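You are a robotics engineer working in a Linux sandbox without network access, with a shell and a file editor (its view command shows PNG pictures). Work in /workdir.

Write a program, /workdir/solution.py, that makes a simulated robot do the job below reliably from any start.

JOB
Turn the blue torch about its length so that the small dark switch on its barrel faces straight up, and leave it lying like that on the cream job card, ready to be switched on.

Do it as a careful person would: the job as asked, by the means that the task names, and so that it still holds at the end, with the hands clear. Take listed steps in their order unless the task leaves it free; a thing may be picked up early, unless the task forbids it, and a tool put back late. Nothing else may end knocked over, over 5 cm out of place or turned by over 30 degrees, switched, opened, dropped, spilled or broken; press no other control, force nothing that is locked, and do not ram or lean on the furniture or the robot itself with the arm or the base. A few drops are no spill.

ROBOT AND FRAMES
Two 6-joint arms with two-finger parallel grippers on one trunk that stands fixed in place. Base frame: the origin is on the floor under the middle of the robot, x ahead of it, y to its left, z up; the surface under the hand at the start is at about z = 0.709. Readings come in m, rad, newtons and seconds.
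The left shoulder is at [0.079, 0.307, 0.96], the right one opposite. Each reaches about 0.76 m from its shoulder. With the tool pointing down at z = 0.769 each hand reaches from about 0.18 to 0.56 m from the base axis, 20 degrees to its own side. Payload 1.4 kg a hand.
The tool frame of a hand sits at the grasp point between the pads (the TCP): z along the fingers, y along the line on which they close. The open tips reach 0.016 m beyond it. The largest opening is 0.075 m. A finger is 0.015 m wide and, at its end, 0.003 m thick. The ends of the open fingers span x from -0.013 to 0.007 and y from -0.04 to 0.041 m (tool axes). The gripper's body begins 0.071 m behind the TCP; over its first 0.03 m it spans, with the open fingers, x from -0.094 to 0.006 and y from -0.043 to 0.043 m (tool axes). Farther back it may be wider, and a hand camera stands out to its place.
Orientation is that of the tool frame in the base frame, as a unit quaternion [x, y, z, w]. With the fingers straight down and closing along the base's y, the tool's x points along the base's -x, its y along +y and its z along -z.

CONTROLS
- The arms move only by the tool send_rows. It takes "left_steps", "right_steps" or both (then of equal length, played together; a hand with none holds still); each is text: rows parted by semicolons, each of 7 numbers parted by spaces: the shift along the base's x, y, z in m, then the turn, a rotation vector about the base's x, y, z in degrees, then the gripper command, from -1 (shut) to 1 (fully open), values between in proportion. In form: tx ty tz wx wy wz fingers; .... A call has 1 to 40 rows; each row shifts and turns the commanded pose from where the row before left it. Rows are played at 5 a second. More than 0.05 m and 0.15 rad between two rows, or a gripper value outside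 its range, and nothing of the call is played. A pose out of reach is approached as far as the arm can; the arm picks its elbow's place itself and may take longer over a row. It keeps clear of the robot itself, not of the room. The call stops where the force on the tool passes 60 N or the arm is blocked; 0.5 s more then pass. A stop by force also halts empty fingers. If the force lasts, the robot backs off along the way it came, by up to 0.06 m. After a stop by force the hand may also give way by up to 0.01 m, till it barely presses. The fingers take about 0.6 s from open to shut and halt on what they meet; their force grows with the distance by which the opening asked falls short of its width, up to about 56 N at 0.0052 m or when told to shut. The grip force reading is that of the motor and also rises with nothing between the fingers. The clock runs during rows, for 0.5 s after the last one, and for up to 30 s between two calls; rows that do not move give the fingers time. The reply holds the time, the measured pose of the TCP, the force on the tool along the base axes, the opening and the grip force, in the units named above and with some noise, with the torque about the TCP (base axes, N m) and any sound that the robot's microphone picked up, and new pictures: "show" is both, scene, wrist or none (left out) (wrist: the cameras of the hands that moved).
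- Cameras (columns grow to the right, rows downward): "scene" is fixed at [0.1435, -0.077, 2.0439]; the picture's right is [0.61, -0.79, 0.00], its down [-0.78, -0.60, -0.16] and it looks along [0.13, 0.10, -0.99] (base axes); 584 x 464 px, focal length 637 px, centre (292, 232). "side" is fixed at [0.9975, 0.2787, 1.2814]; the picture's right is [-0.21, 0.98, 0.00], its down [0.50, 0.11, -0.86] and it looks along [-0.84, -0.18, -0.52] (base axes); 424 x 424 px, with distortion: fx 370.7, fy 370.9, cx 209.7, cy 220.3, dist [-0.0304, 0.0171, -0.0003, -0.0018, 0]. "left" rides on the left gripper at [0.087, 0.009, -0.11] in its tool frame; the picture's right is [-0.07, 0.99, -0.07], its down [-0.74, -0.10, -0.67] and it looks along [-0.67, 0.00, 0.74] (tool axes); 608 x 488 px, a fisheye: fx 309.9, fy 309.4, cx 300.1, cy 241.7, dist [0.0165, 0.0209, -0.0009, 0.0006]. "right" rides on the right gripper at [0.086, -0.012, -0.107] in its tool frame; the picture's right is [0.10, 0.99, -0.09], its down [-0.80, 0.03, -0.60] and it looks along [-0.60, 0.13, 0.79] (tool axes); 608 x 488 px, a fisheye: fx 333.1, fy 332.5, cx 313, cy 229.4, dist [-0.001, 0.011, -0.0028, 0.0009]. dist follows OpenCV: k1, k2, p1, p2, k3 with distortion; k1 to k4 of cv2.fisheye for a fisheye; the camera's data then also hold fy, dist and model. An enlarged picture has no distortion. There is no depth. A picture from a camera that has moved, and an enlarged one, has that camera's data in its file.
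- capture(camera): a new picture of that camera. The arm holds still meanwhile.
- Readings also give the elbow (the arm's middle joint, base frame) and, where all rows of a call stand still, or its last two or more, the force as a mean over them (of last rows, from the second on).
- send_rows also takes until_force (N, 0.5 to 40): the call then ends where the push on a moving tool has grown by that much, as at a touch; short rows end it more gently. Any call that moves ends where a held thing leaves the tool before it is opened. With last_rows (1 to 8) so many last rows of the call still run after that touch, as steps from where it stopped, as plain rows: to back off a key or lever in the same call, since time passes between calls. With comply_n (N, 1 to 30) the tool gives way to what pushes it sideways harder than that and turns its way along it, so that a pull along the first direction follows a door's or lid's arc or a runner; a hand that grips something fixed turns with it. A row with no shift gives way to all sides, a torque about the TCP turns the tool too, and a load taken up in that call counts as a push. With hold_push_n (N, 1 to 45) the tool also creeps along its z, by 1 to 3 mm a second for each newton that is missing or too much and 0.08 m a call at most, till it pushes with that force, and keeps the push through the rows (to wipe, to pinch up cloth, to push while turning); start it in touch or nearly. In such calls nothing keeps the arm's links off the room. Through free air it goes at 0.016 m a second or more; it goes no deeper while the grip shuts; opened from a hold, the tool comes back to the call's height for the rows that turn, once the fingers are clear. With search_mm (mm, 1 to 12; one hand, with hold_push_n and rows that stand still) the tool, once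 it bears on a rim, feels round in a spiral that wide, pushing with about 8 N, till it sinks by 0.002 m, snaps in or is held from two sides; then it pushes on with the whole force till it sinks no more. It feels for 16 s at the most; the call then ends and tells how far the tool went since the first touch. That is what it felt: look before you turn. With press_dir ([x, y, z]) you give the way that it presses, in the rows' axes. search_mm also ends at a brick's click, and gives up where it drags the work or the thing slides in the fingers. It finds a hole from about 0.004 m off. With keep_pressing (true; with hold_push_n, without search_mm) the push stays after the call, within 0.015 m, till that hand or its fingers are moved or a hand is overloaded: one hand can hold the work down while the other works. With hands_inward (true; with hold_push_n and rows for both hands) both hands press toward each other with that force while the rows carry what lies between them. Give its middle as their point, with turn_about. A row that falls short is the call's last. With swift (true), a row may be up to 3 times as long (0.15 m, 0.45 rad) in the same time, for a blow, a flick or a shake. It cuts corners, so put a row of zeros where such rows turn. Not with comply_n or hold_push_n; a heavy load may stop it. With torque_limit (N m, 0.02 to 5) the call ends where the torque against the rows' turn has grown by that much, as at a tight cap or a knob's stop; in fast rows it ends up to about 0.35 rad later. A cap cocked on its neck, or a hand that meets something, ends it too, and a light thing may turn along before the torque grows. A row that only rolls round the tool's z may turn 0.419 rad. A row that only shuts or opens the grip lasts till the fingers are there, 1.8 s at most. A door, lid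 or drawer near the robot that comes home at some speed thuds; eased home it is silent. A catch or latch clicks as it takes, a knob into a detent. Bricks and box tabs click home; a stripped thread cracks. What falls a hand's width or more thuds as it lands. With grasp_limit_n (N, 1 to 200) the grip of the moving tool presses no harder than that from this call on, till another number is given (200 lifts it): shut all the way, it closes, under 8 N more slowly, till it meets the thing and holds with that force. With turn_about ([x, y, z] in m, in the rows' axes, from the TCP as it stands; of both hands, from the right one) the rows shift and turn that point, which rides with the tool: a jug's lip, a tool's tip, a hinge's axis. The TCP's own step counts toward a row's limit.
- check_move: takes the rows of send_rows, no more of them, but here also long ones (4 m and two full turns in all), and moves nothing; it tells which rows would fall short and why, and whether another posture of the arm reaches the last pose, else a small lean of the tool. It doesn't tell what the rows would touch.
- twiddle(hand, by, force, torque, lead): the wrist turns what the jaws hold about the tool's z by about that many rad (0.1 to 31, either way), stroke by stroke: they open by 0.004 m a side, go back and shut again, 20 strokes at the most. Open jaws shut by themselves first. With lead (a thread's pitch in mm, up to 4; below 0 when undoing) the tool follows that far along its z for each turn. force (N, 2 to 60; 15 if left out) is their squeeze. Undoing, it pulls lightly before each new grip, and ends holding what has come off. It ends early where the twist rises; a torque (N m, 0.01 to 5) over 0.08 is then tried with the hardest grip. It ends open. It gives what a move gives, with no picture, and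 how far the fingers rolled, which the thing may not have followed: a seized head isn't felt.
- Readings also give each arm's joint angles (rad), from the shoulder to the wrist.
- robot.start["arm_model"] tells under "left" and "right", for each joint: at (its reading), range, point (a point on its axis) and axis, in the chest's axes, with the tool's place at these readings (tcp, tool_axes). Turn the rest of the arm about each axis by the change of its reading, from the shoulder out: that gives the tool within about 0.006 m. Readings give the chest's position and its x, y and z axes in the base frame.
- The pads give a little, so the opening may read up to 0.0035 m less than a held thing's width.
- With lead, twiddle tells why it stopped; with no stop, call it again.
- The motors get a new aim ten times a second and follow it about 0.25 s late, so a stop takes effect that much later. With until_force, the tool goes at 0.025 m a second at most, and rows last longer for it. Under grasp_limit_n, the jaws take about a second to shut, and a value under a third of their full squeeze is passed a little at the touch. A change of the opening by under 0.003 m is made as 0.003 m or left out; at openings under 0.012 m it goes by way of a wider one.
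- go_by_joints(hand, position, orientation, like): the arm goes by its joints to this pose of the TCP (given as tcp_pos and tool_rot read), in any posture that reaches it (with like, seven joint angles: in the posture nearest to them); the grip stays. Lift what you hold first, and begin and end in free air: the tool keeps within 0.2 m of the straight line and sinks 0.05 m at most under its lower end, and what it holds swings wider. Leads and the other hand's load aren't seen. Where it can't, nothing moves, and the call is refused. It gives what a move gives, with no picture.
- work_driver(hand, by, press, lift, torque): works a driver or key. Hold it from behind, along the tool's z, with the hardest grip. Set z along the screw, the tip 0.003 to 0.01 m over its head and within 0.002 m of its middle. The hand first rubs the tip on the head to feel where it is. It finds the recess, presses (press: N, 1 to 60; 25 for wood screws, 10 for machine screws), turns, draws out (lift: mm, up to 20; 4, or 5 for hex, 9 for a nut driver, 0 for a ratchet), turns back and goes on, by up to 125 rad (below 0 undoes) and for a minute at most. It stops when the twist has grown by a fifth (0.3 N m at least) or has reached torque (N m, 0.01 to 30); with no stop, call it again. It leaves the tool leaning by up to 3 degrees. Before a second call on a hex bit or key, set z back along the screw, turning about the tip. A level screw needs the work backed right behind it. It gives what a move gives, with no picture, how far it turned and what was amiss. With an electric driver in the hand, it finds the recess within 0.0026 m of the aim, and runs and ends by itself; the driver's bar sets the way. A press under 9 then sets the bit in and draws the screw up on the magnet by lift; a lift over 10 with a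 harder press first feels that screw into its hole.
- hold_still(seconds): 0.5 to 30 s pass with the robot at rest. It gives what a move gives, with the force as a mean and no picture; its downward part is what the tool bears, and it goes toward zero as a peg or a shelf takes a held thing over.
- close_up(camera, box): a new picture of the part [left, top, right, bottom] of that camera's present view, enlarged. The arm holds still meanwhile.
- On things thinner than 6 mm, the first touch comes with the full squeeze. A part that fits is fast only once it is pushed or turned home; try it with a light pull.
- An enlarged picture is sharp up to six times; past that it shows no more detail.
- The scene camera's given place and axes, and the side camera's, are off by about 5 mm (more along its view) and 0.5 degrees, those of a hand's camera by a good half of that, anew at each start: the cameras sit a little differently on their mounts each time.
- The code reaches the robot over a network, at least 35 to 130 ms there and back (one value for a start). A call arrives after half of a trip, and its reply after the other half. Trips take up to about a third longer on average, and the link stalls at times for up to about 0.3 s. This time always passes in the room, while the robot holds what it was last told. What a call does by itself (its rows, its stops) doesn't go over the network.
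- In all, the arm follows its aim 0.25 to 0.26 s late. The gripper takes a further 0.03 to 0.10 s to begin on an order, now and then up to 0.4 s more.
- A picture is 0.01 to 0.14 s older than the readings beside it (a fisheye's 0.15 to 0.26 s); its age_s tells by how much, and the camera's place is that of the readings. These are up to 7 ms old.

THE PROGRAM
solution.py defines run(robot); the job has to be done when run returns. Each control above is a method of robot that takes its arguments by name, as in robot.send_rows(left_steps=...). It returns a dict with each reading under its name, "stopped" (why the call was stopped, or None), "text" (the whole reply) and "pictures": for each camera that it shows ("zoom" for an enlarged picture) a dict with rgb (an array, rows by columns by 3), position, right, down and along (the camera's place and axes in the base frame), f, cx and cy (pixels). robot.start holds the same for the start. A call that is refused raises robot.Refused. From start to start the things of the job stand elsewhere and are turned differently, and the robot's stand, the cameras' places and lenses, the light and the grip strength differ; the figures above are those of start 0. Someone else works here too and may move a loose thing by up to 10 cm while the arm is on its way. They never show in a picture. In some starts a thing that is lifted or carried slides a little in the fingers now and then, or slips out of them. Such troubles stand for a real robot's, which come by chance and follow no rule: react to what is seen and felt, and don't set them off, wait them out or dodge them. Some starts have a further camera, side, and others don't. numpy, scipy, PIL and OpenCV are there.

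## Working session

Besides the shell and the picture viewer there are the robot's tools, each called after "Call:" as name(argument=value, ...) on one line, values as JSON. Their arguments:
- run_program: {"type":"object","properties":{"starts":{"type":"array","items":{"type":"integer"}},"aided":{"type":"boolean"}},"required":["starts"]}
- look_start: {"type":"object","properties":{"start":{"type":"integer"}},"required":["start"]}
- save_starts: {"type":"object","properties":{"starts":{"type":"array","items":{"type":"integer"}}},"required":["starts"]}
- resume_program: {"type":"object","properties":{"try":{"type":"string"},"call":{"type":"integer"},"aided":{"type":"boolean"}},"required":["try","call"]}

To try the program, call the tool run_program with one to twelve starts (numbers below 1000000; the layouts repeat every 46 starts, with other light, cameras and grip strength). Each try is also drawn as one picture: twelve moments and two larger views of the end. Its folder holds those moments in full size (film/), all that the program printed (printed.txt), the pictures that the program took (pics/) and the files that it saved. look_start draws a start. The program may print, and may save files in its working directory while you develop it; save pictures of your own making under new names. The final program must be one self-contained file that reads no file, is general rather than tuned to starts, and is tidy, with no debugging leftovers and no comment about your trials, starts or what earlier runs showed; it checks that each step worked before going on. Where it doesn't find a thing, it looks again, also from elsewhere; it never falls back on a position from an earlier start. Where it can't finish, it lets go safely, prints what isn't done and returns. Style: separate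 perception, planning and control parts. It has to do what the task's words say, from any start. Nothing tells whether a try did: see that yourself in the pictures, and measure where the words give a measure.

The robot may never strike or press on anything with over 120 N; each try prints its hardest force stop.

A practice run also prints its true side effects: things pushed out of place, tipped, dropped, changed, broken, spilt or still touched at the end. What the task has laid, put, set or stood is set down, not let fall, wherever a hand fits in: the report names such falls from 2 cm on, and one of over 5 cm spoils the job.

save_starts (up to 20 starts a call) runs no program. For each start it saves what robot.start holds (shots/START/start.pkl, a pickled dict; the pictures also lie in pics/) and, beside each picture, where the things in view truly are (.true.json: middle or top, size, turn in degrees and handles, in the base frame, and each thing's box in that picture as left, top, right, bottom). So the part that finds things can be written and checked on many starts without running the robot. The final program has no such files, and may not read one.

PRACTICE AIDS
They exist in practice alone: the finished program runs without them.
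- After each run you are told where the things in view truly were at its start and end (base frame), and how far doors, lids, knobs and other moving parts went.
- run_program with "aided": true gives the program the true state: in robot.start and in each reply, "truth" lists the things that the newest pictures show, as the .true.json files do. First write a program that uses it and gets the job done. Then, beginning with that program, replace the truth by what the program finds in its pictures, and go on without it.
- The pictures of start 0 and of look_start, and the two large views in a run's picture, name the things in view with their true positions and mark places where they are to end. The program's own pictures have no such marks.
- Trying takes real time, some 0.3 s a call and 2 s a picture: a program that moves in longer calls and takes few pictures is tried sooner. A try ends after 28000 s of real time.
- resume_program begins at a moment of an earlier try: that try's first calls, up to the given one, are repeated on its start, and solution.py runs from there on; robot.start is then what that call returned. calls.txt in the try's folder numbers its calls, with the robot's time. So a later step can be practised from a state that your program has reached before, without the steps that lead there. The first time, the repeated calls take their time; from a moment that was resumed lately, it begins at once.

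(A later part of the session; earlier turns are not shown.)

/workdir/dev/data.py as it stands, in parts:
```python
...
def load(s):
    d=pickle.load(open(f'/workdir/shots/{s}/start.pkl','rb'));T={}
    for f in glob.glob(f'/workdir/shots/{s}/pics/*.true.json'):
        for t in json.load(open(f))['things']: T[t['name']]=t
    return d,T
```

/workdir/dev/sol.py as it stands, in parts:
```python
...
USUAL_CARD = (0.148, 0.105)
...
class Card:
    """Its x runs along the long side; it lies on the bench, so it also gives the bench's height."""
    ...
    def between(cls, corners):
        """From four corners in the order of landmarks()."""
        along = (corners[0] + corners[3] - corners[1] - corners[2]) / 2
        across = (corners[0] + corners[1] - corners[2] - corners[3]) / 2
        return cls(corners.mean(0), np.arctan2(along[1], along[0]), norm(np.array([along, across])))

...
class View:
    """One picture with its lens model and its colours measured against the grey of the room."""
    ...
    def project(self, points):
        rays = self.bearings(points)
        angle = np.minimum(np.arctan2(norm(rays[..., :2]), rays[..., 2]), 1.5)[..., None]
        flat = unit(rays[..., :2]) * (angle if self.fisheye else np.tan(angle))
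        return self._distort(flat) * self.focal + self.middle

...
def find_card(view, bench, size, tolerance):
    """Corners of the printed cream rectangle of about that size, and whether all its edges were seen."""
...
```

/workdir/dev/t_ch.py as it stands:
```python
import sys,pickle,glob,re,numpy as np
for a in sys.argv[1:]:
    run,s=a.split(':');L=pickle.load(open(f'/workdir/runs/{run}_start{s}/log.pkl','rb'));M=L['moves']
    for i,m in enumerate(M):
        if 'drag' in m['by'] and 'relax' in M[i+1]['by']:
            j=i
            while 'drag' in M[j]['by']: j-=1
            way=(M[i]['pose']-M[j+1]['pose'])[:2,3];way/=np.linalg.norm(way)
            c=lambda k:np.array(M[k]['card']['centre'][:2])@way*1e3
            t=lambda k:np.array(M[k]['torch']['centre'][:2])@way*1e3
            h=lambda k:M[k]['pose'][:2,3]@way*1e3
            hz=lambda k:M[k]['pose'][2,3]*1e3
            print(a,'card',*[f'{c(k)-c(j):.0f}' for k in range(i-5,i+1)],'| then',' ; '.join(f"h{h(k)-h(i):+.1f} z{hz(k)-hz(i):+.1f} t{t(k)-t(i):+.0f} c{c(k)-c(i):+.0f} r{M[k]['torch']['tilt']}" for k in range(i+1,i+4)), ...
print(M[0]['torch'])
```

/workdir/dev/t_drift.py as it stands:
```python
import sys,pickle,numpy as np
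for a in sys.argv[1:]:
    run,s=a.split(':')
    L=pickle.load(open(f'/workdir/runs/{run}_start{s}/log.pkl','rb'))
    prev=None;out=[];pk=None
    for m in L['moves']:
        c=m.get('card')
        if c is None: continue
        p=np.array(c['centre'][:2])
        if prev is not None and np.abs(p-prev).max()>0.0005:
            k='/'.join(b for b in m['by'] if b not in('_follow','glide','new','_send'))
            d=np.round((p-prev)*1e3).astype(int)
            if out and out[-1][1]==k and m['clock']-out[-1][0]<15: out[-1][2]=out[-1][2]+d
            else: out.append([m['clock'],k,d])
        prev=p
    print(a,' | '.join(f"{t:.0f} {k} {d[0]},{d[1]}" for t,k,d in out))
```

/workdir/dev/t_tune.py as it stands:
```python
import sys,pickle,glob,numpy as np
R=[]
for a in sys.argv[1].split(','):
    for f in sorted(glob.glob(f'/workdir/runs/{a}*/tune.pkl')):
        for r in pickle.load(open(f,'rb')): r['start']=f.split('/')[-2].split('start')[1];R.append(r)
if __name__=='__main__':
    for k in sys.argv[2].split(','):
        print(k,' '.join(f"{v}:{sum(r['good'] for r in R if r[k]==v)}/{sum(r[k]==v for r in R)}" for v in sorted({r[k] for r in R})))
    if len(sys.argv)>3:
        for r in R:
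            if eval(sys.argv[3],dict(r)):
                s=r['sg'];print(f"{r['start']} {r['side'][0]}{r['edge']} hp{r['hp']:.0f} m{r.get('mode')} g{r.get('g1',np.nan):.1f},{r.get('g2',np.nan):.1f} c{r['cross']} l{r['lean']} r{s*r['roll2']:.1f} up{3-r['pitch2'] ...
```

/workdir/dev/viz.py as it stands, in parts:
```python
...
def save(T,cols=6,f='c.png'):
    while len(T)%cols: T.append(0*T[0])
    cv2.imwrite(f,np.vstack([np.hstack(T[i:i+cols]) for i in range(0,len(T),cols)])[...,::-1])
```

Call:
run_program(starts=[33,79,76,68,60,69,72,59,81,46], aided=true)

```text
start 33: the program ran to its end; ended at 1182 s after 937 calls; force stops 0; side effects: none; picture: runs/030_start33/film.png
truly, at the start (base frame, m): torch middle [0.594, 0.103, 0.768], turned -134.0 degrees; job card middle [0.634, -0.066, 0.714], turned -161.0 degrees; dark green tray middle [0.526, 0.183, 0.73], turned -136.0 degrees; shaft blank middle [0.548, 0.132, 0.723], turned -46.0 degrees; red parts bin middle [0.474, 0.402, 0.74], turned -149.0 degrees; steel shaft stand middle [0.422, 0.5, 0.733], turned -96.0 degrees
truly, at the end (base frame, m): torch middle [0.628, -0.074, 0.737], turned -171.0 degrees; job card middle [0.631, -0.077, 0.714], turned -139.0 degrees; steel shaft stand middle [0.422, 0.5, 0.733], turned -96.0 degrees; red parts bin middle [0.474, 0.402, 0.74], turned -149.0 degrees; comparator lever middle [0.497, 0.638, 0.826], turned to -0.0 degrees (shut 0.0, open 50.0); dark green tray middle [0.526, 0.183, 0.73], turned -136.0 degrees
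truly, parts that move: comparator plunger slides from 0 (shut) to 12 (open) mm: -0 at the start, -0 to -0 on the way, -0 at the end; green comparator button slides from 0 (shut) to 3 (open) mm: -0 at the start, -0 to -0 on the way, -0 at the end; comparator lever turns from 0 (shut) to 50 (open) degrees: -0 at the start, -0 to -0 on the way, -0 at the end; yellow gauge case lid turns from 0 (shut) to 110 (open) degrees: -0 at the start, -0 to -0 on the way, -0 at the end; dog thumb screw turns from 0 (shut) to 810 (open) degrees: 0 at the start, 0 to 0 on the way, 0 at the end; dog screw stem slides from 0 (shut) to 3 (open) mm: -0 at the start, -0 to -0 on the way, -0 at the end

start 79: the program ran to its end; ended at 536 s after 412 calls; force stops 0; side effects: none; picture: runs/030_start79/film.png
truly, at the start (base frame, m): torch middle [0.594, 0.103, 0.768], turned -134.0 degrees; job card middle [0.634, -0.066, 0.714], turned -161.0 degrees; dark green tray middle [0.526, 0.183, 0.73], turned -136.0 degrees; shaft blank middle [0.548, 0.132, 0.723], turned -46.0 degrees; red parts bin middle [0.474, 0.402, 0.74], turned -149.0 degrees; steel shaft stand middle [0.422, 0.5, 0.733], turned -96.0 degrees
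truly, at the end (base frame, m): torch middle [0.632, -0.089, 0.738], turned -117.0 degrees; job card middle [0.635, -0.063, 0.714], turned -162.0 degrees; steel shaft stand middle [0.422, 0.5, 0.733], turned -96.0 degrees; red parts bin middle [0.474, 0.402, 0.74], turned -149.0 degrees; comparator plunger middle [0.422, 0.635, 0.787], slid to -0.0 (shut 0.0, open 0.012); felt wiping pad middle [0.19, 0.643, 0.725]; green comparator button middle [0.449, 0.681, 0.844], slid to -0.0 (shut 0.0, open 0.003); comparator lever middle [0.497, 0.638, 0.826], turned to -0.0 degrees (shut 0.0, open 50.0); dark green tray middle [0.526, 0.183, 0.73], turned -136.0 degrees
truly, parts that move: comparator plunger slides from 0 (shut) to 12 (open) mm: -0 at the start, -0 to -0 on the way, -0 at the end; green comparator button slides from 0 (shut) to 3 (open) mm: -0 at the start, -0 to -0 on the way, -0 at the end; comparator lever turns from 0 (shut) to 50 (open) degrees: -0 at the start, -0 to -0 on the way, -0 at the end; dog thumb screw turns from 0 (shut) to 810 (open) degrees: 0 at the start, 0 to 0 on the way, 0 at the end; dog screw stem slides from 0 (shut) to 3 (open) mm: -0 at the start, -0 to -0 on the way, -0 at the end; yellow gauge case lid turns from 0 (shut) to 110 (open) degrees: -0 at the start, -0 to -0 on the way, -0 at the end

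start 76: the program ran to its end; ended at 285 s after 170 calls; force stops 0; side effects: none; picture: runs/030_start76/film.png
truly, at the start (base frame, m): torch middle [0.735, 0.086, 0.818], turned -180.0 degrees; job card middle [0.587, -0.087, 0.789], turned -25.0 degrees
truly, at the end (base frame, m): torch middle [0.581, -0.059, 0.815], turned 112.0 degrees; job card middle [0.578, -0.087, 0.789], turned -26.0 degrees
truly, parts that move: dog thumb screw turns from 0 (shut) to 810 (open) degrees: 0 at the start, 0 to 0 on the way, 0 at the end; dog screw stem slides from -1 (shut) to 3 (open) mm: -0 at the start, -0 to -0 on the way, -0 at the end; yellow gauge case lid turns from 0 (shut) to 110 (open) degrees: -0 at the start, -0 to -0 on the way, -0 at the end

start 68: the program ran to its end; ended at 432 s after 304 calls; force stops 0; side effects: none; picture: runs/030_start68/film.png
truly, at the start (base frame, m): torch middle [0.589, 0.081, 0.735], turned -175.0 degrees; job card middle [0.571, -0.085, 0.709], turned -22.0 degrees; shaft blank middle [0.577, 0.112, 0.717], turned -85.0 degrees; dark green tray middle [0.591, 0.165, 0.724], turned -175.0 degrees; driving dog middle [0.631, -0.312, 0.714], turned -158.0 degrees; dog thumb screw middle [0.665, -0.298, 0.714], turned to 0.0 degrees (shut 0.0, open 810.0); shaft blank middle [0.636, -0.463, 0.713], turned -176.0 degrees
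truly, at the end (base frame, m): torch middle [0.561, -0.104, 0.732], turned -161.0 degrees; job card middle [0.572, -0.082, 0.709], turned -25.0 degrees; feed handwheel middle [0.354, -0.695, 0.804], turned to 0.0 degrees (shut -720.0, open 720.0); spark-out knob middle [0.258, -0.773, 0.91], turned to 0.0 degrees (shut 0.0, open 180.0); feed rate knob middle [0.416, -0.767, 0.905], turned to 0.0 degrees (shut 0.0, open 180.0)
truly, parts that move: dog thumb screw turns from 0 (shut) to 810 (open) degrees: 0 at the start, 0 to 0 on the way, 0 at the end; feed handwheel turns from -720 (shut) to 720 (open) degrees: 0 at the start, 0 to 0 on the way, 0 at the end; dog screw stem slides from 0 (shut) to 3 (open) mm: 0 at the start, 0 to 0 on the way, 0 at the end; yellow gauge case lid turns from 0 (shut) to 110 (open) degrees: -0 at the start, -0 to -0 on the way, -0 at the end; spark-out knob turns from 0 (shut) to 180 (open) degrees: 0 at the start, 0 to 0 on the way, 0 at the end; feed rate knob turns from 0 (shut) to 180 (open) degrees: 0 at the start, 0 to 0 on the way, 0 at the end

start 60: the program ran to its end; ended at 915 s after 686 calls; force stops 0; side effects: none; picture: runs/030_start60/film.png
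truly, at the start (base frame, m): torch middle [0.727, 0.108, 0.813], turned 178.0 degrees; job card middle [0.583, -0.094, 0.787], turned 67.0 degrees
truly, at the end (base frame, m): torch middle [0.593, -0.093, 0.814], turned 27.0 degrees; job card middle [0.568, -0.083, 0.787], turned 71.0 degrees; feed handwheel middle [0.429, -0.747, 0.892], turned to 0.0 degrees (shut -720.0, open 720.0); spark-out knob middle [0.316, -0.822, 1.008], turned to 0.0 degrees (shut 0.0, open 180.0)
truly, parts that move: feed handwheel turns from -720 (shut) to 720 (open) degrees: 0 at the start, 0 to 0 on the way, 0 at the end; dog thumb screw turns from 0 (shut) to 810 (open) degrees: 0 at the start, 0 to 0 on the way, 0 at the end; yellow gauge case lid turns from 0 (shut) to 110 (open) degrees: -0 at the start, -0 to -0 on the way, -0 at the end; dog screw stem slides from -1 (shut) to 3 (open) mm: 0 at the start, 0 to 0 on the way, 0 at the end; spark-out knob turns from 0 (shut) to 180 (open) degrees: 0 at the start, 0 to 0 on the way, 0 at the end

start 69: the program ran to its end; ended at 223 s after 142 calls; force stops 0; side effects: none; picture: runs/030_start69/film.png
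truly, at the start (base frame, m): torch middle [0.606, 0.076, 0.742], turned -135.0 degrees; job card middle [0.624, -0.08, 0.693], turned 139.0 degrees; dark green tray middle [0.55, 0.159, 0.707], turned -135.0 degrees; shaft blank middle [0.572, 0.11, 0.701], turned -45.0 degrees; red parts bin middle [0.508, 0.381, 0.718], turned -140.0 degrees; steel shaft stand middle [0.399, 0.47, 0.712], turned -161.0 degrees
truly, at the end (base frame, m): torch middle [0.609, -0.097, 0.714], turned -178.0 degrees; job card middle [0.627, -0.079, 0.693], turned 139.0 degrees; steel shaft stand middle [0.399, 0.47, 0.712], turned -161.0 degrees; comparator plunger middle [0.422, 0.636, 0.764], slid to -0.0 (shut 0.0, open 0.011); red parts bin middle [0.508, 0.381, 0.718], turned -140.0 degrees; felt wiping pad middle [0.198, 0.638, 0.704]; green comparator button middle [0.447, 0.681, 0.819], slid to -0.0 (shut 0.0, open 0.003); comparator lever middle [0.495, 0.64, 0.801], turned to -0.0 degrees (shut 0.0, open 50.0)
truly, parts that move: comparator plunger slides from 0 (shut) to 11 (open) mm: -0 at the start, -0 to -0 on the way, -0 at the end; green comparator button slides from 0 (shut) to 3 (open) mm: -0 at the start, -0 to -0 on the way, -0 at the end; comparator lever turns from 0 (shut) to 50 (open) degrees: -0 at the start, -0 to -0 on the way, -0 at the end; dog thumb screw turns from 0 (shut) to 810 (open) degrees: 0 at the start, 0 to 0 on the way, 0 at the end; yellow gauge case lid turns from 0 (shut) to 110 (open) degrees: -0 at the start, -0 to -0 on the way, -0 at the end; dog screw stem slides from 0 (shut) to 3 (open) mm: -0 at the start, -0 to -0 on the way, -0 at the end

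start 72: the program ran to its end; ended at 406 s after 290 calls; force stops 0; side effects: none; picture: runs/030_start72/film.png
truly, at the start (base frame, m): torch middle [0.412, 0.084, 0.789], turned 179.0 degrees; job card middle [0.492, -0.067, 0.767], turned 122.0 degrees; shaft blank middle [0.413, 0.114, 0.776], turned 85.0 degrees; dark green tray middle [0.434, 0.156, 0.783], turned 179.0 degrees; shaft blank middle [0.603, -0.291, 0.943], turned 177.0 degrees; shaft blank middle [0.616, -0.277, 0.95], turned 175.0 degrees; driving dog middle [0.464, -0.391, 0.773], turned -153.0 degrees; shaft blank middle [0.62, -0.313, 0.943], turned -12.0 degrees; dog thumb screw middle [0.499, -0.373, 0.773], turned to 0.0 degrees (shut 0.0, open 810.0); shaft blank middle [0.628, -0.323, 0.95], turned -8.0 degrees; shaft blank middle [0.632, -0.319, 0.958], turned -4.0 degrees; shaft blank middle [0.64, -0.308, 0.955], turned -2.0 degrees; shaft blank middle [0.661, -0.275, 0.957], turned -179.0 degrees; shaft blank middle [0.622, -0.346, 0.943], turned -12.0 degrees; shaft blank middle [0.681, -0.23, 0.943], turned 85.0 degrees; shaft blank middle [0.652, -0.32, 0.95], turned -6.0 degrees
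truly, at the end (base frame, m): torch middle [0.412, 0.084, 0.789], turned 179.0 degrees; job card middle [0.492, -0.067, 0.767], turned 122.0 degrees; driving dog middle [0.464, -0.391, 0.773], turned -153.0 degrees; dog thumb screw middle [0.499, -0.373, 0.773], turned to 0.0 degrees (shut 0.0, open 810.0); shaft blank middle [0.603, -0.291, 0.943], turned 177.0 degrees; shaft blank middle [0.48, -0.56, 0.771], turned -177.0 degrees; dark green tray middle [0.434, 0.156, 0.783], turned 179.0 degrees; shaft blank middle [0.622, -0.346, 0.943], turned -12.0 degrees; shaft blank middle [0.62, -0.313, 0.943], turned -12.0 degrees; shaft blank middle [0.616, -0.277, 0.95], turned 175.0 degrees; shaft blank middle [0.628, -0.323, 0.95], turned -8.0 degrees; shaft blank middle [0.631, -0.366, 0.943], turned -14.0 degrees; shaft blank middle [0.632, -0.319, 0.958], turned -4.0 degrees; shaft blank middle [0.413, 0.114, 0.776], turned 85.0 degrees; shaft blank middle [0.637, -0.35, 0.95], turned -10.0 degrees; shaft blank middle [0.64, -0.308, 0.955], turned -2.0 degrees
truly, parts that move: dog thumb screw turns from 0 (shut) to 810 (open) degrees: 0 at the start, 0 to 0 on the way, 0 at the end; yellow gauge case lid turns from 0 (shut) to 110 (open) degrees: -0 at the start, -0 to -0 on the way, -0 at the end; dog screw stem slides from -1 (shut) to 3 (open) mm: -0 at the start, -0 to -0 on the way, -0 at the end

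start 59: the program ran to its end; ended at 331 s after 206 calls; force stops 0; side effects: none; picture: runs/030_start59/film.png
truly, at the start (base frame, m): torch middle [0.628, 0.142, 0.83], turned 175.0 degrees; job card middle [0.58, -0.172, 0.804], turned 21.0 degrees; driving dog middle [0.612, -0.363, 0.81], turned 173.0 degrees
truly, at the end (base frame, m): torch middle [0.547, -0.152, 0.827], turned 159.0 degrees; job card middle [0.581, -0.173, 0.804], turned 22.0 degrees; feed handwheel middle [0.228, -0.75, 0.909], turned to 0.0 degrees (shut -720.0, open 720.0); shaft blank middle [0.569, -0.533, 0.808], turned 177.0 degrees; driving dog middle [0.612, -0.363, 0.81], turned 173.0 degrees; dog thumb screw middle [0.652, -0.367, 0.81], turned to 0.0 degrees (shut 0.0, open 810.0); shaft blank middle [0.621, 0.178, 0.813], turned -94.0 degrees
truly, parts that move: feed handwheel turns from -720 (shut) to 720 (open) degrees: 0 at the start, 0 to 0 on the way, 0 at the end; dog thumb screw turns from 0 (shut) to 810 (open) degrees: 0 at the start, 0 to 0 on the way, 0 at the end; dog screw stem slides from -1 (shut) to 3 (open) mm: 0 at the start, 0 to 0 on the way, 0 at the end; yellow gauge case lid turns from 0 (shut) to 110 (open) degrees: -0 at the start, -0 to -0 on the way, -0 at the end

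start 81: the program ran to its end; ended at 462 s after 341 calls; force stops 0; side effects: none; picture: runs/030_start81/film.png
truly, at the start (base frame, m): torch middle [0.548, 0.092, 0.729], turned -129.0 degrees; job card middle [0.64, -0.085, 0.704], turned 26.0 degrees; green comparator button middle [0.388, 0.624, 0.83], slid to -0.0 (shut 0.0, open 0.003); comparator plunger middle [0.362, 0.58, 0.775], slid to -0.0 (shut 0.0, open 0.011); comparator lever middle [0.434, 0.583, 0.812], turned to -0.0 degrees (shut 0.0, open 50.0); steel shaft stand middle [0.272, 0.445, 0.723], turned -121.0 degrees; red parts bin middle [0.423, 0.364, 0.729], turned -134.0 degrees; felt wiping pad middle [0.137, 0.584, 0.714]; rubber stamp middle [0.209, 0.72, 0.741], turned -126.0 degrees; blue parts bin middle [0.337, 0.791, 0.729], turned -133.0 degrees; ink pad middle [0.164, 0.847, 0.71], turned -46.0 degrees; shaft blank middle [0.518, 0.104, 0.711], turned -39.0 degrees; dark green tray middle [0.491, 0.15, 0.717], turned -129.0 degrees; oil pot middle [0.272, 0.926, 0.734], turned -136.0 degrees
truly, at the end (base frame, m): torch middle [0.632, -0.121, 0.726], turned -110.0 degrees; job card middle [0.639, -0.083, 0.704], turned 34.0 degrees; steel shaft stand middle [0.272, 0.445, 0.723], turned -121.0 degrees; comparator plunger middle [0.362, 0.58, 0.775], slid to -0.0 (shut 0.0, open 0.011); green comparator button middle [0.388, 0.624, 0.83], slid to -0.0 (shut 0.0, open 0.003); red parts bin middle [0.423, 0.364, 0.729], turned -134.0 degrees; comparator lever middle [0.434, 0.583, 0.812], turned to -0.0 degrees (shut 0.0, open 50.0); felt wiping pad middle [0.137, 0.584, 0.714]; dark green tray middle [0.491, 0.15, 0.717], turned -129.0 degrees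; rubber stamp middle [0.209, 0.72, 0.741], turned -126.0 degrees
truly, parts that move: green comparator button slides from 0 (shut) to 3 (open) mm: -0 at the start, -0 to -0 on the way, -0 at the end; comparator plunger slides from 0 (shut) to 11 (open) mm: -0 at the start, -0 to -0 on the way, -0 at the end; comparator lever turns from 0 (shut) to 50 (open) degrees: -0 at the start, -0 to -0 on the way, -0 at the end; yellow gauge case lid turns from 0 (shut) to 110 (open) degrees: -0 at the start, -0 to -0 on the way, -0 at the end; dog thumb screw turns from 0 (shut) to 810 (open) degrees: 0 at the start, 0 to 0 on the way, 0 at the end

start 46: the program ran to its end; ended at 381 s after 209 calls; force stops 0; side effects: none; picture: runs/030_start46/film.png
truly, at the start (base frame, m): torch middle [0.427, -0.002, 0.733], turned 173.0 degrees; job card middle [0.282, -0.188, 0.709], turned -5.0 degrees; shaft blank middle [0.59, -0.33, 0.881], turned 171.0 degrees; shaft blank middle [0.591, -0.364, 0.875], turned -16.0 degrees; shaft blank middle [0.598, -0.373, 0.881], turned -13.0 degrees; shaft blank middle [0.591, -0.395, 0.875], turned -16.0 degrees; shaft blank middle [0.602, -0.371, 0.889], turned -8.0 degrees; shaft blank middle [0.61, -0.361, 0.885], turned -6.0 degrees; shaft blank middle [0.605, -0.4, 0.882], turned -14.0 degrees; steel shaft stand middle [0.513, 0.395, 0.728], turned 152.0 degrees; shaft blank middle [0.621, -0.373, 0.881], turned -10.0 degrees; shaft blank middle [0.632, -0.331, 0.887], turned 177.0 degrees; shaft blank middle [0.635, -0.365, 0.878], turned -16.0 degrees; shaft blank middle [0.637, -0.386, 0.881], turned -11.0 degrees; dog thumb screw middle [0.424, -0.466, 0.715], turned to 0.0 degrees (shut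 0.0, open 810.0); driving dog middle [0.388, -0.472, 0.715], turned -170.0 degrees
truly, at the end (base frame, m): torch middle [0.291, -0.208, 0.731], turned -48.0 degrees; job card middle [0.278, -0.18, 0.709], turned -5.0 degrees; driving dog middle [0.388, -0.472, 0.715], turned -170.0 degrees; shaft blank middle [0.59, -0.33, 0.881], turned 171.0 degrees; shaft blank middle [0.591, -0.364, 0.875], turned -16.0 degrees; shaft blank middle [0.591, -0.395, 0.875], turned -16.0 degrees; shaft blank middle [0.598, -0.373, 0.881], turned -13.0 degrees; shaft blank middle [0.602, -0.371, 0.889], turned -8.0 degrees; shaft blank middle [0.598, -0.414, 0.875], turned -18.0 degrees; shaft blank middle [0.605, -0.4, 0.882], turned -14.0 degrees; shaft blank middle [0.61, -0.361, 0.885], turned -6.0 degrees; steel shaft stand middle [0.513, 0.395, 0.728], turned 152.0 degrees; shaft blank middle [0.614, -0.431, 0.875], turned -23.0 degrees; shaft blank middle [0.621, -0.373, 0.881], turned -10.0 degrees; shaft blank middle [0.419, -0.6, 0.713], turned -180.0 degrees; shaft blank middle [0.632, -0.331, 0.887], turned 177.0 degrees
truly, parts that move: dog thumb screw turns from 0 (shut) to 810 (open) degrees: 0 at the start, 0 to 0 on the way, 0 at the end; yellow gauge case lid turns from 0 (shut) to 110 (open) degrees: -0 at the start, -0 to -0 on the way, -0 at the end; dog screw stem slides from 0 (shut) to 3 (open) mm: 0 at the start, 0 to 0 on the way, 0 at the end
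```

```bash
cd /workdir/dev && python summ.py 030 | cut -c1-700; grep -vE "^  add|card True" /workdir/runs/030_start72/printed.txt | grep -E "grasp|creep|Setback|survey|right \[|left \[|shut" | cut -c1-170 | head -40; grep -E "^\[" /workdir/runs/030_start72/printed.txt | sed -n 1,6p | cut -c1-150
```

```text
33 r50:rest19 r38/18:(2>18) r42/-18:(2>18) <slip> ~ r38/18:rest-54 r42/-18:rest-15 r42/-18:(1>18) r46/18:(1>18) r42/18:(1>18) r42/18:(1>18) r42/18:(1>18) r38/18:(17>17) r38/18:(0>18) r38/18:(0>18) r38/18:(1>18) r38/18:(1>18) r42/18:rest-18 => ('right', '-18.0', '36') ['Not done: the switch does not face straight up.']
46 r-2:rest20 ~ r-10/18:(13>18) <slip> r10/18:(1>2) => ('scene', '1.6', '16') DONE
59 l50:rest17 r18/18:(2>18) r18/18:(1>2) => ('scene', '8.7', '16') DONE
60 <the fingers did not get down round the torch.> l50/18H:rest19 r-26/18:(18>1) r-26/18:(2>18) r-22/18:(2>18) r-22/18:(17>17) r-22/18:(2>18) r-26/18:(1>18) r-26/18:(1>18) r-26/18:(18>18) r-26/18:(1>18) r-26/18:(1>18) r-26/18:(18>18) ~ r-26/18:(17>18) r-26/-18:(1>3) => ('scene', '2.0', '15') DONE
68 r50:rest19 r42/18:(2>18) r22/-18:(2>18) r22/-18:(1>18) r22/-18:(18>18) r22/-18:(1>2) => ('scene', '-1.8', '20') DONE
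69 r46:rest20 r34/18:(2>2) => ('scene', '-0.4', '20') DONE
72 <the right hand's camera did not see the card.> <the card is not to be seen.> <the card is not to be seen.> <the card is not to be seen.> <the card is not to be seen.> <the card is not to be seen.> <the card is not to be seen.> <the card is not to be seen.> <the card is not to be seen.> => ('left', '-90.0', '108') ['Not done: the torch is not lying on the card.']
76 l46/-18H:rest18 l46/18:(2>4) => ('scene', '4.3', '14') DONE
79 r50:rest19 r46/18:(2>-18) r46:(3>15) r42/18:(4>14) r42/-18:(-1>-18) r46:(2>18) r42/-18:(2>1) => ('scene', '-0.4', '19') DONE
81 <slip> r46/18:rest90 r42/18:rest55 r42/18:rest40 r34/18:rest22 r42/18:(1>3) => ('scene', '-2.3', '21') DONE
survey bench 0.7981 L 0.1534 [0.1333 0.1141] | err card [ 1.8 31.6 31.1] size [-18.7   6.1] L 0.947
Setback: the right hand's camera did not see the card.
Setback: the card is not to be seen.
Setback: the card is not to be seen.
Setback: the card is not to be seen.
Setback: the card is not to be seen.
Setback: the card is not to be seen.
Setback: the card is not to be seen.
Setback: the card is not to be seen.
Setback: the card is not to be seen.
[58] v19 scene torch [0.418 0.096 0.83 ] yaw -3.3 pitch 2.2 roll -91.1 | err [ 6.2 12.  40.8] -2.3 tilt 108  sc 1.00
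[135] v43 scene torch [0.417 0.091 0.828] yaw -4.6 pitch 3.8 roll -91.1 | err [ 5.1  7.1 38.9] -3.6 tilt 108 unseen sc 0.99
[135] v44 side torch [0.428 0.088 0.839] yaw -5.2 pitch 1.5 roll -91.1 | err [15.6  3.6 49.5] -4.2 tilt 108 unseen sc 0.16
[137] v45 left torch [0.413 0.099 0.828] yaw -3.9 pitch 3.1 roll -90.2 | err [ 1.1 15.2 38.9] -2.9 tilt 108  sc 0.42
[170] v61 scene torch [0.417 0.091 0.828] yaw -4.6 pitch 3.9 roll -90.2 | err [ 5.1  7.  39.2] -3.6 tilt 108 unseen sc 0.99
[170] v62 side torch [0.426 0.088 0.836] yaw -5.2 pitch 1.5 roll -90.2 | err [14.3  4.2 47.3] -4.2 tilt 108 unseen sc -0.05
```

```bash
cd /workdir/dev && head -22 /workdir/runs/030_start72/printed.txt | cut -c1-150; cat > t_dbg.py <<'E'
import sys,pickle,numpy as np,cv2
from sol import *
run,s=sys.argv[1].split(':');L=pickle.load(open(f'/workdir/runs/{run}_start{s}/log.pkl','rb'))
ims=[]
for n in map(int,sys.argv[2:]):
    v=L['views'][n];V=View(v['camera'],v['picture']);V.pose=v['pose'];im=v['picture']['rgb'][...,::-1].copy()
    T=v['truth'].get('job card');b=T['centre'][2] if T else v['bench']
    c,w=find_card(V,b,np.array(USUAL_CARD),.3)
    if c is not None:
        cv2.polylines(im,[V.project(c).astype(np.int32)],True,(0,255,0) if w else (0,0,255),1);print(n,v['camera'],w,Card.between(c).size)
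    else: print(n,v['camera'],None)
    ims.append(cv2.resize(im,(500,400)))
while len(ims)%2: ims.append(ims[0]*0)
cv2.imwrite('d.png',np.vstack([np.hstack(ims[i:i+2]) for i in range(0,len(ims),2)]))
E
python t_dbg.py 030:72 1 2 3 4
```

```text
  add left ['card', 'torch'] set() False
  add right ['card', 'torch'] set() 48.3
  add scene ['torch'] {'torch'} 32.1
  add side ['torch'] {'torch'} 25.5
  add left ['torch'] {'torch'} 12.0
  add scene ['torch'] {'torch'} 0.0
  add left ['torch'] {'torch'} 32.1
  add scene ['torch'] {'torch'} -0.0
  add left ['torch'] {'torch'} 7.6
  add scene ['torch'] {'torch'} 0.0
  add left ['torch'] {'torch'} 1.8
  add scene ['torch'] {'torch'} -0.0
  add right ['card'] {'card'} False
  add right ['card'] set() False
  add scene ['torch'] {'torch'} -0.0
  add right ['card', 'torch'] {'card', 'torch'} False
  add right ['card', 'torch'] {'card'} False
  add right ['card', 'torch'] {'torch'} False
  add right ['card', 'torch'] set() False
  add scene ['torch'] {'torch'} 0.0
  add right ['card', 'torch'] {'card', 'torch'} False
  add right ['card', 'torch'] {'card'} False
1 right False [0.15016154 0.12520302]
2 scene True [0.15434587 0.11023649]
3 side True [0.15325478 0.10848462]
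4 left False [0.13545232 0.11915993]
```

View /workdir/dev/d.png

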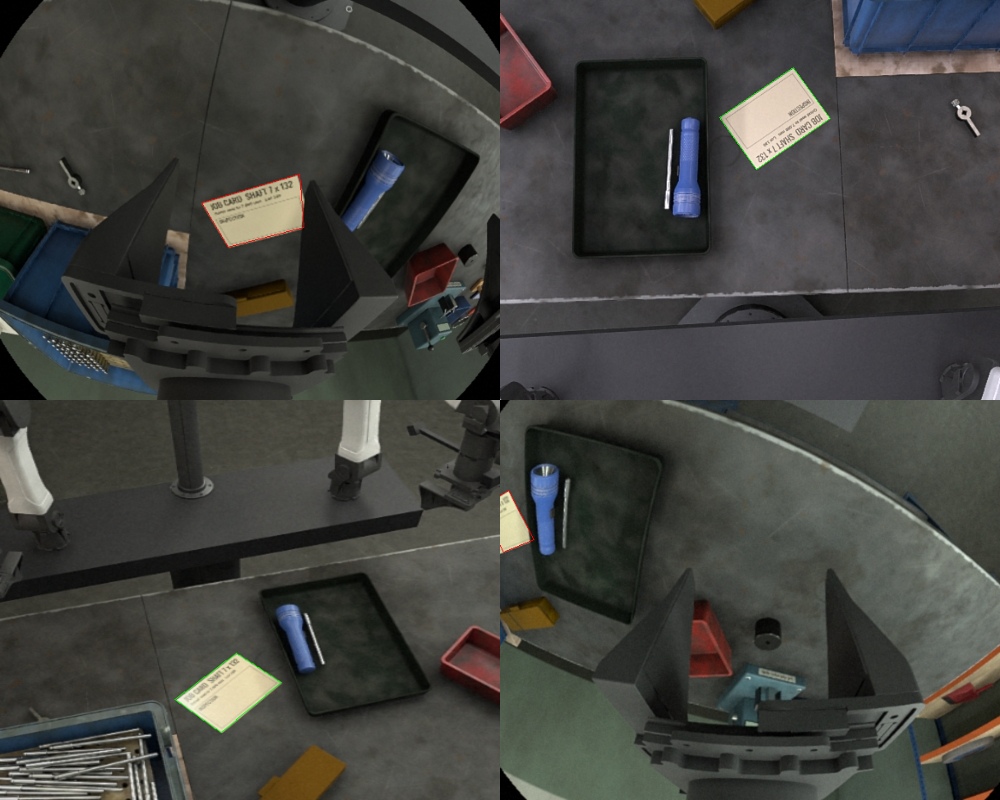

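```bash
cd /workdir/dev && python - <<'E'
import json,glob,numpy as np
R=[]
for n in range(36):
    for f in glob.glob(f'/workdir/shots/{n}/pics/*.true.json'):
        d=json.load(open(f));d=d if isinstance(d,list) else d['things']
        c=[t for t in d if t['name']=='job card'];t=[t for t in d if t['name']=='torch']
        if c and t: R.append((c[0]['size'][0]/c[0]['size'][1],t[0]['size'][0]/t[0]['size'][1],t[0]['size'][0]/c[0]['size'][0]));break
R=np.array(R);print(len(R),R.min(0),R.max(0),R.mean(0))
E
python t_ch.py 030:33 030:60 030:79 030:68 | cut -c1-170; python t_drift.py 030:33 030:60
```

```text
36 [1.4        3.71111111 1.04347826] [1.41584158 3.79545455 1.21383648] [1.40837979 3.75309841 1.13835094]
030:33 card 0 0 0 0 0 0 | then h-1.7 z-0.0 t-1 c+0 r20 ; h-1.5 z+0.2 t+6 c+4 r36 ; h-11.3 z+68.3 t+6 c+2 r36 r 36
030:33 card 0 0 2 2 2 2 | then h-0.4 z+0.3 t+0 c+0 r16 ; h-0.3 z+0.3 t+9 c+3 r0 ; h-2.7 z+66.6 t+9 c+3 r0 r 0
030:33 card 3 3 3 3 5 7 | then h+0.3 z+1.0 t+1 c+1 r36 ; h+0.4 z+2.0 t+1 c+1 r36 ; h-0.2 z+3.0 t+1 c+1 r36 r 36
030:33 card 0 0 1 3 4 8 | then h-1.4 z-0.2 t+0 c-1 r17 ; h-1.6 z-0.1 t+8 c+3 r0 ; h-11.5 z+67.6 t+8 c+3 r0 r 0
030:33 card 3 6 6 6 9 9 | then h-2.2 z+1.4 t+0 c+0 r0 ; h-2.5 z+2.7 t+0 c+0 r0 ; h-1.8 z+3.1 t+0 c+0 r0 r 0
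030:33 card 0 3 3 5 5 8 | then h+0.3 z+0.1 t+1 c+0 r17 ; h+0.3 z+0.2 t+9 c+4 r0 ; h-6.9 z+72.3 t+9 c+4 r0 r 0
030:33 card 4 4 7 7 9 10 | then h-0.3 z+0.9 t+1 c+0 r0 ; h+0.2 z+2.6 t+1 c+0 r0 ; h+0.2 z+3.3 t+0 c+0 r0 r 0
030:33 card 0 0 4 4 4 5 | then h-0.9 z+0.3 t-0 c+0 r17 ; h-1.1 z+0.2 t+7 c+4 r0 ; h-10.9 z+69.9 t+7 c+4 r0 r 0
030:33 card 4 5 6 6 8 8 | then h-1.7 z+0.7 t+0 c+1 r0 ; h-1.8 z+1.8 t+0 c+1 r0 ; h-2.1 z+2.2 t+0 c+1 r0 r 0
030:33 card 0 0 4 4 4 5 | then h-0.4 z+0.0 t+0 c+0 r17 ; h+0.4 z+1.0 t+8 c+4 r0 ; h-4.7 z+68.3 t+8 c+4 r0 r 0
030:33 card 3 7 8 8 9 10 | then h-1.4 z+1.0 t-1 c-1 r1 ; h-2.3 z+2.2 t+0 c+0 r0 ; h-1.3 z+2.2 t+0 c+0 r0 r 0
030:33 card 0 0 0 0 1 1 | then h-0.8 z-0.1 t+0 c+0 r17 ; h-0.8 z+0.0 t+7 c+3 r0 ; h-8.0 z+69.7 t+7 c+3 r0 r 0
030:33 card 1 3 7 7 8 10 | then h-2.2 z+1.2 t+0 c+0 r1 ; h-2.5 z+3.1 t+0 c+1 r1 ; h-3.3 z+5.1 t+0 c+1 r1 r 1
030:33 card 0 0 0 0 0 1 | then h-0.9 z+0.9 t+0 c+0 r18 ; h-0.4 z+3.5 t+9 c+4 r0 ; h-3.5 z+74.4 t+9 c+4 r0 r 0
030:33 card 0 0 0 0 0 0 | then h-2.5 z-0.1 t+1 c+0 r18 ; h-3.4 z+0.1 t+7 c+4 r0 ; h-14.0 z+67.9 t+7 c+4 r0 r 0
030:33 card 4 4 6 6 9 9 | then h+0.2 z+1.0 t+0 c+1 r0 ; h+0.2 z+2.4 t+0 c+1 r0 ; h+0.1 z+2.1 t+0 c+0 r0 r 0
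030:33 card 0 0 0 0 0 0 | then h-1.3 z+0.0 t+0 c+0 r17 ; h-1.5 z-0.2 t+7 c+3 r0 ; h-9.0 z+66.8 t+7 c+3 r0 r 0
030:33 card 0 0 2 2 2 2 | then h-1.5 z+0.2 t-1 c+0 r17 ; h-1.1 z+0.4 t+7 c+4 r0 ; h-9.8 z+71.8 t+7 c+4 r0 r 0
030:60 card 0 2 2 7 8 9 | then h+0.0 z+1.0 t+1 c+1 r0 ; h-0.4 z+2.7 t+0 c+0 r0 ; h-1.7 z+7.2 t-1 c+0 r1 r 0
030:60 card 0 0 0 0 0 1 | then h-0.9 z+0.2 t-1 c+0 r16 ; h-0.9 z+0.2 t+5 c+2 r0 ; h+9.8 z+73.7 t+5 c+2 r0 r 0
030:60 card 0 0 0 0 0 0 | then h-1.0 z+0.5 t+0 c+0 r16 ; h+0.3 z-0.1 t+7 c+3 r0 ; h+9.3 z+75.0 t+7 c+3 r0 r 0
030:60 card 4 4 5 6 8 11 | then h-0.5 z+1.5 t+0 c+0 r1 ; h+0.5 z+4.6 t+1 c+0 r0 ; h+4.1 z+13.7 t+4 c+0 r1 r 1
030:60 card 0 0 0 0 0 0 | then h-1.1 z+1.4 t+0 c+0 r16 ; h-2.2 z+1.1 t+6 c+2 r1 ; h+8.1 z+77.5 t+6 c+2 r0 r 0
030:60 card 0 0 0 0 0 0 | then h-1.0 z+0.1 t+0 c+1 r17 ; h-0.8 z-0.1 t+6 c+2 r0 ; h+8.8 z+72.3 t+6 c+2 r0 r 0
030:60 card 0 0 0 0 0 0 | then h-0.9 z+0.2 t+0 c+0 r17 ; h-0.9 z+0.2 t+8 c+3 r1 ; h+8.1 z+72.8 t+8 c+3 r0 r 0
030:60 card 4 4 5 8 8 9 | then h-0.5 z+1.7 t+0 c+0 r0 ; h+0.1 z+4.2 t+0 c+0 r0 ; h-0.0 z+5.5 t-0 c+0 r0 r 1
030:60 card 0 0 0 0 0 0 | then h-1.0 z-0.2 t+0 c+0 r17 ; h-0.9 z+0.1 t+6 c+3 r0 ; h+9.9 z+71.5 t+6 c+3 r0 r 0
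030:60 card 0 0 0 0 0 0 | then h-0.5 z+0.4 t+1 c+0 r17 ; h-0.8 z+0.6 t+10 c+3 r1 ; h+5.1 z+77.6 t+11 c+4 r0 r 0
030:60 card 0 1 4 6 6 9 | then h-0.9 z+1.5 t+0 c+0 r0 ; h-1.3 z+3.2 t+1 c+0 r0 ; h-1.3 z+5.5 t+0 c+0 r0 r 0
030:60 card 0 0 1 2 4 4 | then h-0.6 z-0.1 t-0 c+0 r35 ; h-2.0 z+0.4 t+1 c+1 r36 ; h+23.8 z+65.9 t+1 c+2 r36 r 36
030:60 card 3 3 3 3 3 3 | then h-1.1 z+0.5 t+0 c+0 r17 ; h-0.9 z+0.5 t+0 c+0 r15 ; h+9.1 z+73.1 t+0 c+0 r15 r 15
030:79 card 0 0 0 0 0 10 | then h-1.3 z+0.6 t+0 c-0 r20 ; h-1.9 z+0.6 t-6 c-0 r1 ; h-12.7 z+60.8 t-6 c-0 r0 r 0
030:79 card 0 1 1 1 1 1 | then h-0.7 z+1.2 t+0 c-0 r1 ; h-0.3 z+10.7 t+1 c-0 r1 ; h+0.1 z+18.7 t+2 c-0 r1 r 2
030:79 card 2 6 6 6 7 7 | then h-1.0 z+0.6 t+0 c+0 r15 ; h+2.4 z+1.9 t+4 c+0 r3 ; h-25.8 z+67.3 t+4 c+0 r3 r 3
030:79 card 0 0 0 0 0 0 | then h-3.6 z+1.4 t+0 c+0 r22 ; h-3.8 z+1.8 t+3 c+0 r32 ; h-13.2 z+73.0 t+3 c+0 r32 r 32
030:79 card 1 2 2 2 2 2 | then h-1.5 z+0.7 t+1 c+0 r17 ; h-1.3 z+0.7 t-4 c-0 r0 ; h-11.5 z+69.3 t-4 c-0 r0 r 0
030:79 card 0 0 0 5 5 5 | then h-3.9 z+0.9 t+0 c+0 r20 ; h-4.0 z+4.3 t+4 c+1 r36 ; h+1.4 z+66.2 t+4 c+1 r36 r 36
030:79 card 0 0 0 0 0 12 | then h-0.9 z+1.1 t+0 c+0 r36 ; h+0.2 z+4.1 t+1 c+0 r36 ; h+0.0 z+9.1 t+1 c+0 r36 r 36
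030:79 card 0 0 0 0 0 6 | then h-1.9 z-0.2 t+0 c+0 r20 ; h-1.9 z+0.1 t+0 c+0 r19 ; h-11.4 z+66.4 t+0 c+0 r19 r 19
030:68 card 0 0 0 0 1 2 | then h-0.6 z+0.5 t+0 c+0 r20 ; h-0.8 z+0.3 t+4 c+0 r36 ; h-11.7 z+75.3 t+4 c+0 r36 r 36
030:68 card 0 0 0 0 1 2 | then h-0.1 z+0.2 t+0 c+0 r20 ; h+1.4 z+4.2 t+3 c+0 r36 ; h-0.3 z+79.9 t+3 c+0 r36 r 36
030:68 card 0 0 0 0 1 1 | then h+0.1 z-0.5 t+1 c+0 r19 ; h-0.5 z-0.3 t+4 c+0 r36 ; h-3.9 z+78.7 t+4 c+0 r36 r 36
030:68 card 0 2 4 6 6 9 | then h-2.0 z+0.3 t+0 c+0 r36 ; h-1.4 z+1.5 t+1 c+0 r36 ; h-3.6 z+3.5 t-1 c+0 r36 r 36
030:68 card 0 0 0 0 0 3 | then h+0.0 z+0.1 t+1 c+0 r19 ; h+1.1 z-1.7 t+1 c+0 r20 ; h-2.7 z+69.0 t+1 c+0 r20 r 20
{'name': 'torch', 'centre': [0.589, 0.081, 0.735], 'size': [0.167, 0.044, 0.044], 'yaw': -175.0, 'tilt': 0, 'foot_top_z': [0.713, 0.757], 'handles': [[0.613, 0.084, 0.73]
030:33 108 creep -2,-3 | 112 relax 1,1 | 113 open_to/unclasp/put_down -1,0 | 139 shut/pick 1,1 | 141 lift_off/carry -2,0 | 200 open_to/unclasp/put_down -3,3 | 202 withdraw 1,-1 | 223 shut/pick 1,0 | 286 drag 1,-2 | 292 open_to/unclasp/put_down -1,-3 | 322 lift_off/carry -1,-1 | 325 settle 4,-2 | 360 shut/pick 1,1 | 362 lift_off/carry -1,-1 | 393 creep -5,0 | 400 open_to/unclasp/put_down -1,-1 | 421 creep 1,0 | 424 lift_off/carry 1,-1 | 455 creep 2,1 | 459 relax 0,1 | 460 open_to/unclasp/put_down 2,-5 | 488 creep 1,0 | 491 drag 2,7 | 500 relax 1,1 | 532 drag 3,-7 | 536 relax 0,1 | 538 open_to/unclasp/put_down -1,-4 | 569 drag -2,9 | 578 relax -1,0 | 607 drag 5,-7 | 614 open_to/unclasp/put_down -1,-4 | 646 drag -2,10 | 684 drag 3,-4 | 690 open_to/unclasp/put_down 0,-4 | 715 drag -4,7 | 724 relax 0,1 | 743 creep 1,-1 | 752 drag 4,-4 | 758 open_to/unclasp/put_down 0,-4 | 782 creep 1,1 | 784 shut/pick 1,-3 | 785 drag -4,9 | 795 relax 1,0 | 796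 lift_off/carry -1,0 | 823 drag 1,-1 | 827 open_to/unclasp/put_down 0,-4 | 852 shut/pick 1,1 | 853 drag -6,8 | 864 lift_off/carry -1,0 | 901 drag 1,-1 | 904 open_to/unclasp/put_down 1,-4 | 929 shut/pick 0,1 | 970 open_to/unclasp/put_down 1,-4 | 992 shut/pick 0,3 | 994 drag -3,9 | 1003 relax 0,1 | 1005 lift_off/carry -3,-2 | 1039 open_to/unclasp/put_down 1,-3 | 1065 shut/pick 1,1 | 1066 lift_off/carry 1,1 | 1089 creep 1,0 | 1099 drag 1,-2 | 1105 open_to/unclasp/put_down 1,-4 | 1132 shut/pick 0,2 | 1135 lift_off/carry -1,0 | 1163 creep -3,-4 | 1169 relax -2,-1 | 1170 open_to/unclasp/put_down -1,0
030:60 205 creep -3,1 | 245 shut/pick -1,0 | 246 drag -9,0 | 255 relax -1,0 | 256 lift_off/carry 1,0 | 306 drag -1,0 | 308 open_to/unclasp/put_down -2,3 | 331 shut/pick 0,1 | 332 lift_off/carry 0,-1 | 370 open_to/unclasp/put_down -2,3 | 395 shut/pick 0,1 | 396 drag 11,-1 | 446 open_to/unclasp/put_down -2,3 | 473 shut/pick 0,1 | 474 lift_off/carry 1,0 | 510 relax -1,0 | 511 open_to/unclasp/put_down -1,2 | 534 lift_off/carry 0,-1 | 568 open_to/unclasp/put_down -2,3 | 588 shut/pick -1,2 | 589 drag 4,-8 | 632 open_to/unclasp/put_down -3,2 | 660 shut/pick 1,1 | 694 open_to/unclasp/put_down -2,2 | 696 withdraw -1,1 | 721 drag 5,-8 | 786 drag -4,2 | 794 open_to/unclasp/put_down -1,1 | 796 withdraw -1,0 | 817 creep 3,3 | 826 shut/pick 0,-1 | 872 drag -3,-1
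```

```bash
cd /workdir/dev && ls -d ../runs/*/tune.pkl | cut -d/ -f3 | tr '\n' ' '; python t_tune.py 024 mode,cross,start; python - <<'E'
import pickle,glob,numpy as np
R=[]
for f in sorted(glob.glob('/workdir/runs/*/tune.pkl')):
    M=pickle.load(open(f.replace('tune','log'),'rb'))['moves']
    for r in pickle.load(open(f,'rb')):
        if 'm0' not in r: continue
        ks=[]
        for k in range(r['m0'],len(M)):
            if 'drag' in M[k]['by']: ks.append(k)
            elif ks: break
        if not M[ks[0]].get('card'): continue
        c=lambda k:np.array(M[k]['card']['centre'])@r['way']*1e3
        o=next(k for k in range(ks[-1],len(M)) if 'open_to' in M[k]['by'])
        out=0 if r['good'] else int(np.sign(r['sg']*(18-r['ts'][-1])))
        R.append((int(f.split('/')[-2][:3]),r['cross'],r['lean'],r.get('mode',0),c(ks[-1])-c(ks[0]-1),c(ks[-1])-c(ks[-2]),c(o+1)-c(o-1),r['past2']-r['past'],r['dz2']-r['dz'],r['F'],r['sg']*(18-r['t2']),r['sg']*(r['t1']-r['t2']),3-r['pitch2'],r['lift'],r['force'],out))
R=np.array(R);print(len(R));np.save('tune_all.npy',R)
f=lambda k:f"{(k==-1).sum()}/{(k==0).sum()}/{(k==1).sum()}"
for i,(n,b) in enumerate([('run',[0,21,22,23,24,25]),('cross',[0,25,32,38,50]),('lean',[-3,.5,1.5,2.5,5]),('mode',[0,1,2,3]),('push',[-9,.5,1.5,2.5,4,6,30]),('last',[-9,.5,1.5,2.5,30]),('eject',[-9,.5,1.5,30]),('retreat',[-9,-1.5,-.8,-.3,.2,9]),('dz',[-9,0,.4,.8,9]),('F',[-9,2,4,6,20]),('t2',[-20,0,1,2,3,4,20]),('droll',[-20,-.5,.5,20]),('up',[-9,0,.6,1.2,1.8,9]),('lift',[-9,.5,1.5,9]),('force',[0,2.5,3.5,9])]):
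    print(n,' '.join(f"[{lo},{hi}):{f(R[(R[:,i]>=lo)&(R[:,i]<hi),-1])}" for lo,hi in zip(b,b[1:])))
E
```

```text
022_start0 022_start7 023_start0 023_start22 023_start26 024_start0 024_start26 mode 0:6/12 1:3/12 2:3/12
cross 34:2/18 42:10/18
start 0:1/18 26:11/18
0Traceback (most recent call last):
  File "<stdin>", line 19, in <module>
  File "<stdin>", line 19, in <genexpr>
IndexError: too many indices for array: array is 1-dimensional, but 2 were indexed
```

```bash
cd /workdir/dev && for r in 022_start0 022_start7 023_start0 023_start22 023_start26 024_start26; do echo $r $(python t_tune.py $r cross,lean,lift,force); done; python t_tune.py 024_start26 mode True | cut -c1-130
```

```text
022_start0 cross 30:0/3 36:0/5 54:1/3 lean 1.5:0/1 2.0:0/1 2.5:1/3 3.0:0/6 lift 1.0:1/11 force 3.0:1/11
022_start7 cross 30:4/6 36:3/3 42:4/5 48:2/4 54:0/2 lean 1.5:2/3 2.0:5/5 2.5:3/6 3.0:3/6 lift 1.0:13/20 force 3.0:13/20
023_start0 cross 28:0/5 36:0/3 43:1/4 lean 1.0:0/2 1.5:1/8 2.0:0/2 lift 1.0:1/12 force 3.0:1/8 5.0:0/4
023_start22 cross 43:1/1 lean 1.5:1/1 lift 1.0:1/1 force 3.0:1/1
023_start26 cross 28:0/1 36:1/1 lean 1.0:1/2 lift 1.0:1/2 force 5.0:1/2
024_start26 cross 34:1/6 42:10/12 lean 2.0:11/18 lift 1.0:11/18 force 3.0:11/18
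mode 0:5/6 1:3/6 2:3/6
26 l1 hp29 m0 g-4.3,-4.6 c42 l2.0 r2.3 up1.2 F2,-1 d-0.4,-1.0 z-0.1,0.4 push1 t2> 2 2 OK
26 l1 hp26 m1 g-6.1,-6.0 c42 l2.0 r2.6 up1.0 F4,4 d-1.1,-1.1 z0.3,0.3 push1 t3> 18 
26 l1 hp25 m2 g-4.5,-4.5 c34 l2.0 r1.9 up0.9 F2,2 d-0.8,0.2 z0.2,0.3 push1 t2> -18 
26 l1 hp38 m0 g-5.1,-5.4 c34 l2.0 r2.0 up0.9 F1,-2 d-1.2,-1.9 z-0.3,0.2 push1 t2> 3 3 OK
26 l1 hp22 m1 g-4.9,-4.9 c34 l2.0 r2.0 up0.9 F3,3 d-0.2,-0.2 z-0.5,-0.5 push1 t2> -18 
26 l1 hp34 m2 g-3.3,-3.0 c34 l2.0 r1.9 up1.0 F2,1 d-0.8,1.2 z-0.6,-0.1 push3 t2> 18 
26 l1 hp25 m0 g-4.7,-4.4 c42 l2.0 r2.4 up1.2 F2,0 d-0.3,-0.9 z-0.4,0.2 push0 t3> 3 3 OK
26 l1 hp26 m1 g-3.3,-3.3 c34 l2.0 r2.2 up0.7 F2,2 d0.6,0.6 z1.3,1.3 push0 t2> 18 
26 l1 hp25 m2 g-5.1,-3.7 c42 l2.0 r2.0 up0.9 F1,-1 d-0.2,1.2 z-0.5,0.3 push1 t2> 18 
26 l1 hp25 m0 g-4.5,-4.0 c42 l2.0 r2.0 up1.0 F1,-2 d-0.6,-0.6 z0.5,0.9 push0 t2> 2 2 OK
26 l1 hp26 m1 g-5.1,-5.0 c42 l2.0 r2.5 up0.8 F1,1 d-1.3,-1.3 z0.3,0.3 push0 t3> 3 3 OK
26 l1 hp25 m2 g-5.2,-4.8 c42 l2.0 r2.3 up1.0 F3,1 d-0.2,1.6 z0.5,0.8 push2 t3> 5 5 OK
26 l1 hp25 m0 g-4.4,-3.8 c34 l2.0 r2.3 up1.4 F3,0 d-0.5,-1.9 z-0.1,0.3 push0 t2> -18 
26 l1 hp34 m1 g-3.6,-3.4 c42 l2.0 r2.2 up1.0 F1,1 d-1.0,-1.0 z-0.6,-0.6 push2 t2> 1 1 OK
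26 l1 hp26 m2 g-5.2,-5.0 c42 l2.0 r1.8 up0.6 F2,3 d-1.0,-0.5 z0.2,0.5 push0 t2> 2 2 OK
26 l1 hp25 m0 g-5.1,-4.4 c42 l2.0 r2.4 up0.7 F1,-1 d-0.2,-1.9 z-0.1,0.4 push0 t2> 2 2 OK
26 l1 hp25 m1 g-4.7,-4.6 c42 l2.0 r2.1 up1.2 F1,1 d-0.3,-0.3 z0.6,0.6 push0 t2> 3 3 OK
26 l1 hp25 m2 g-5.0,-5.1 c42 l2.0 r2.2 up1.0 F2,1 d-0.9,1.7 z0.0,0.3 push3 t3> 3 3 OK
```

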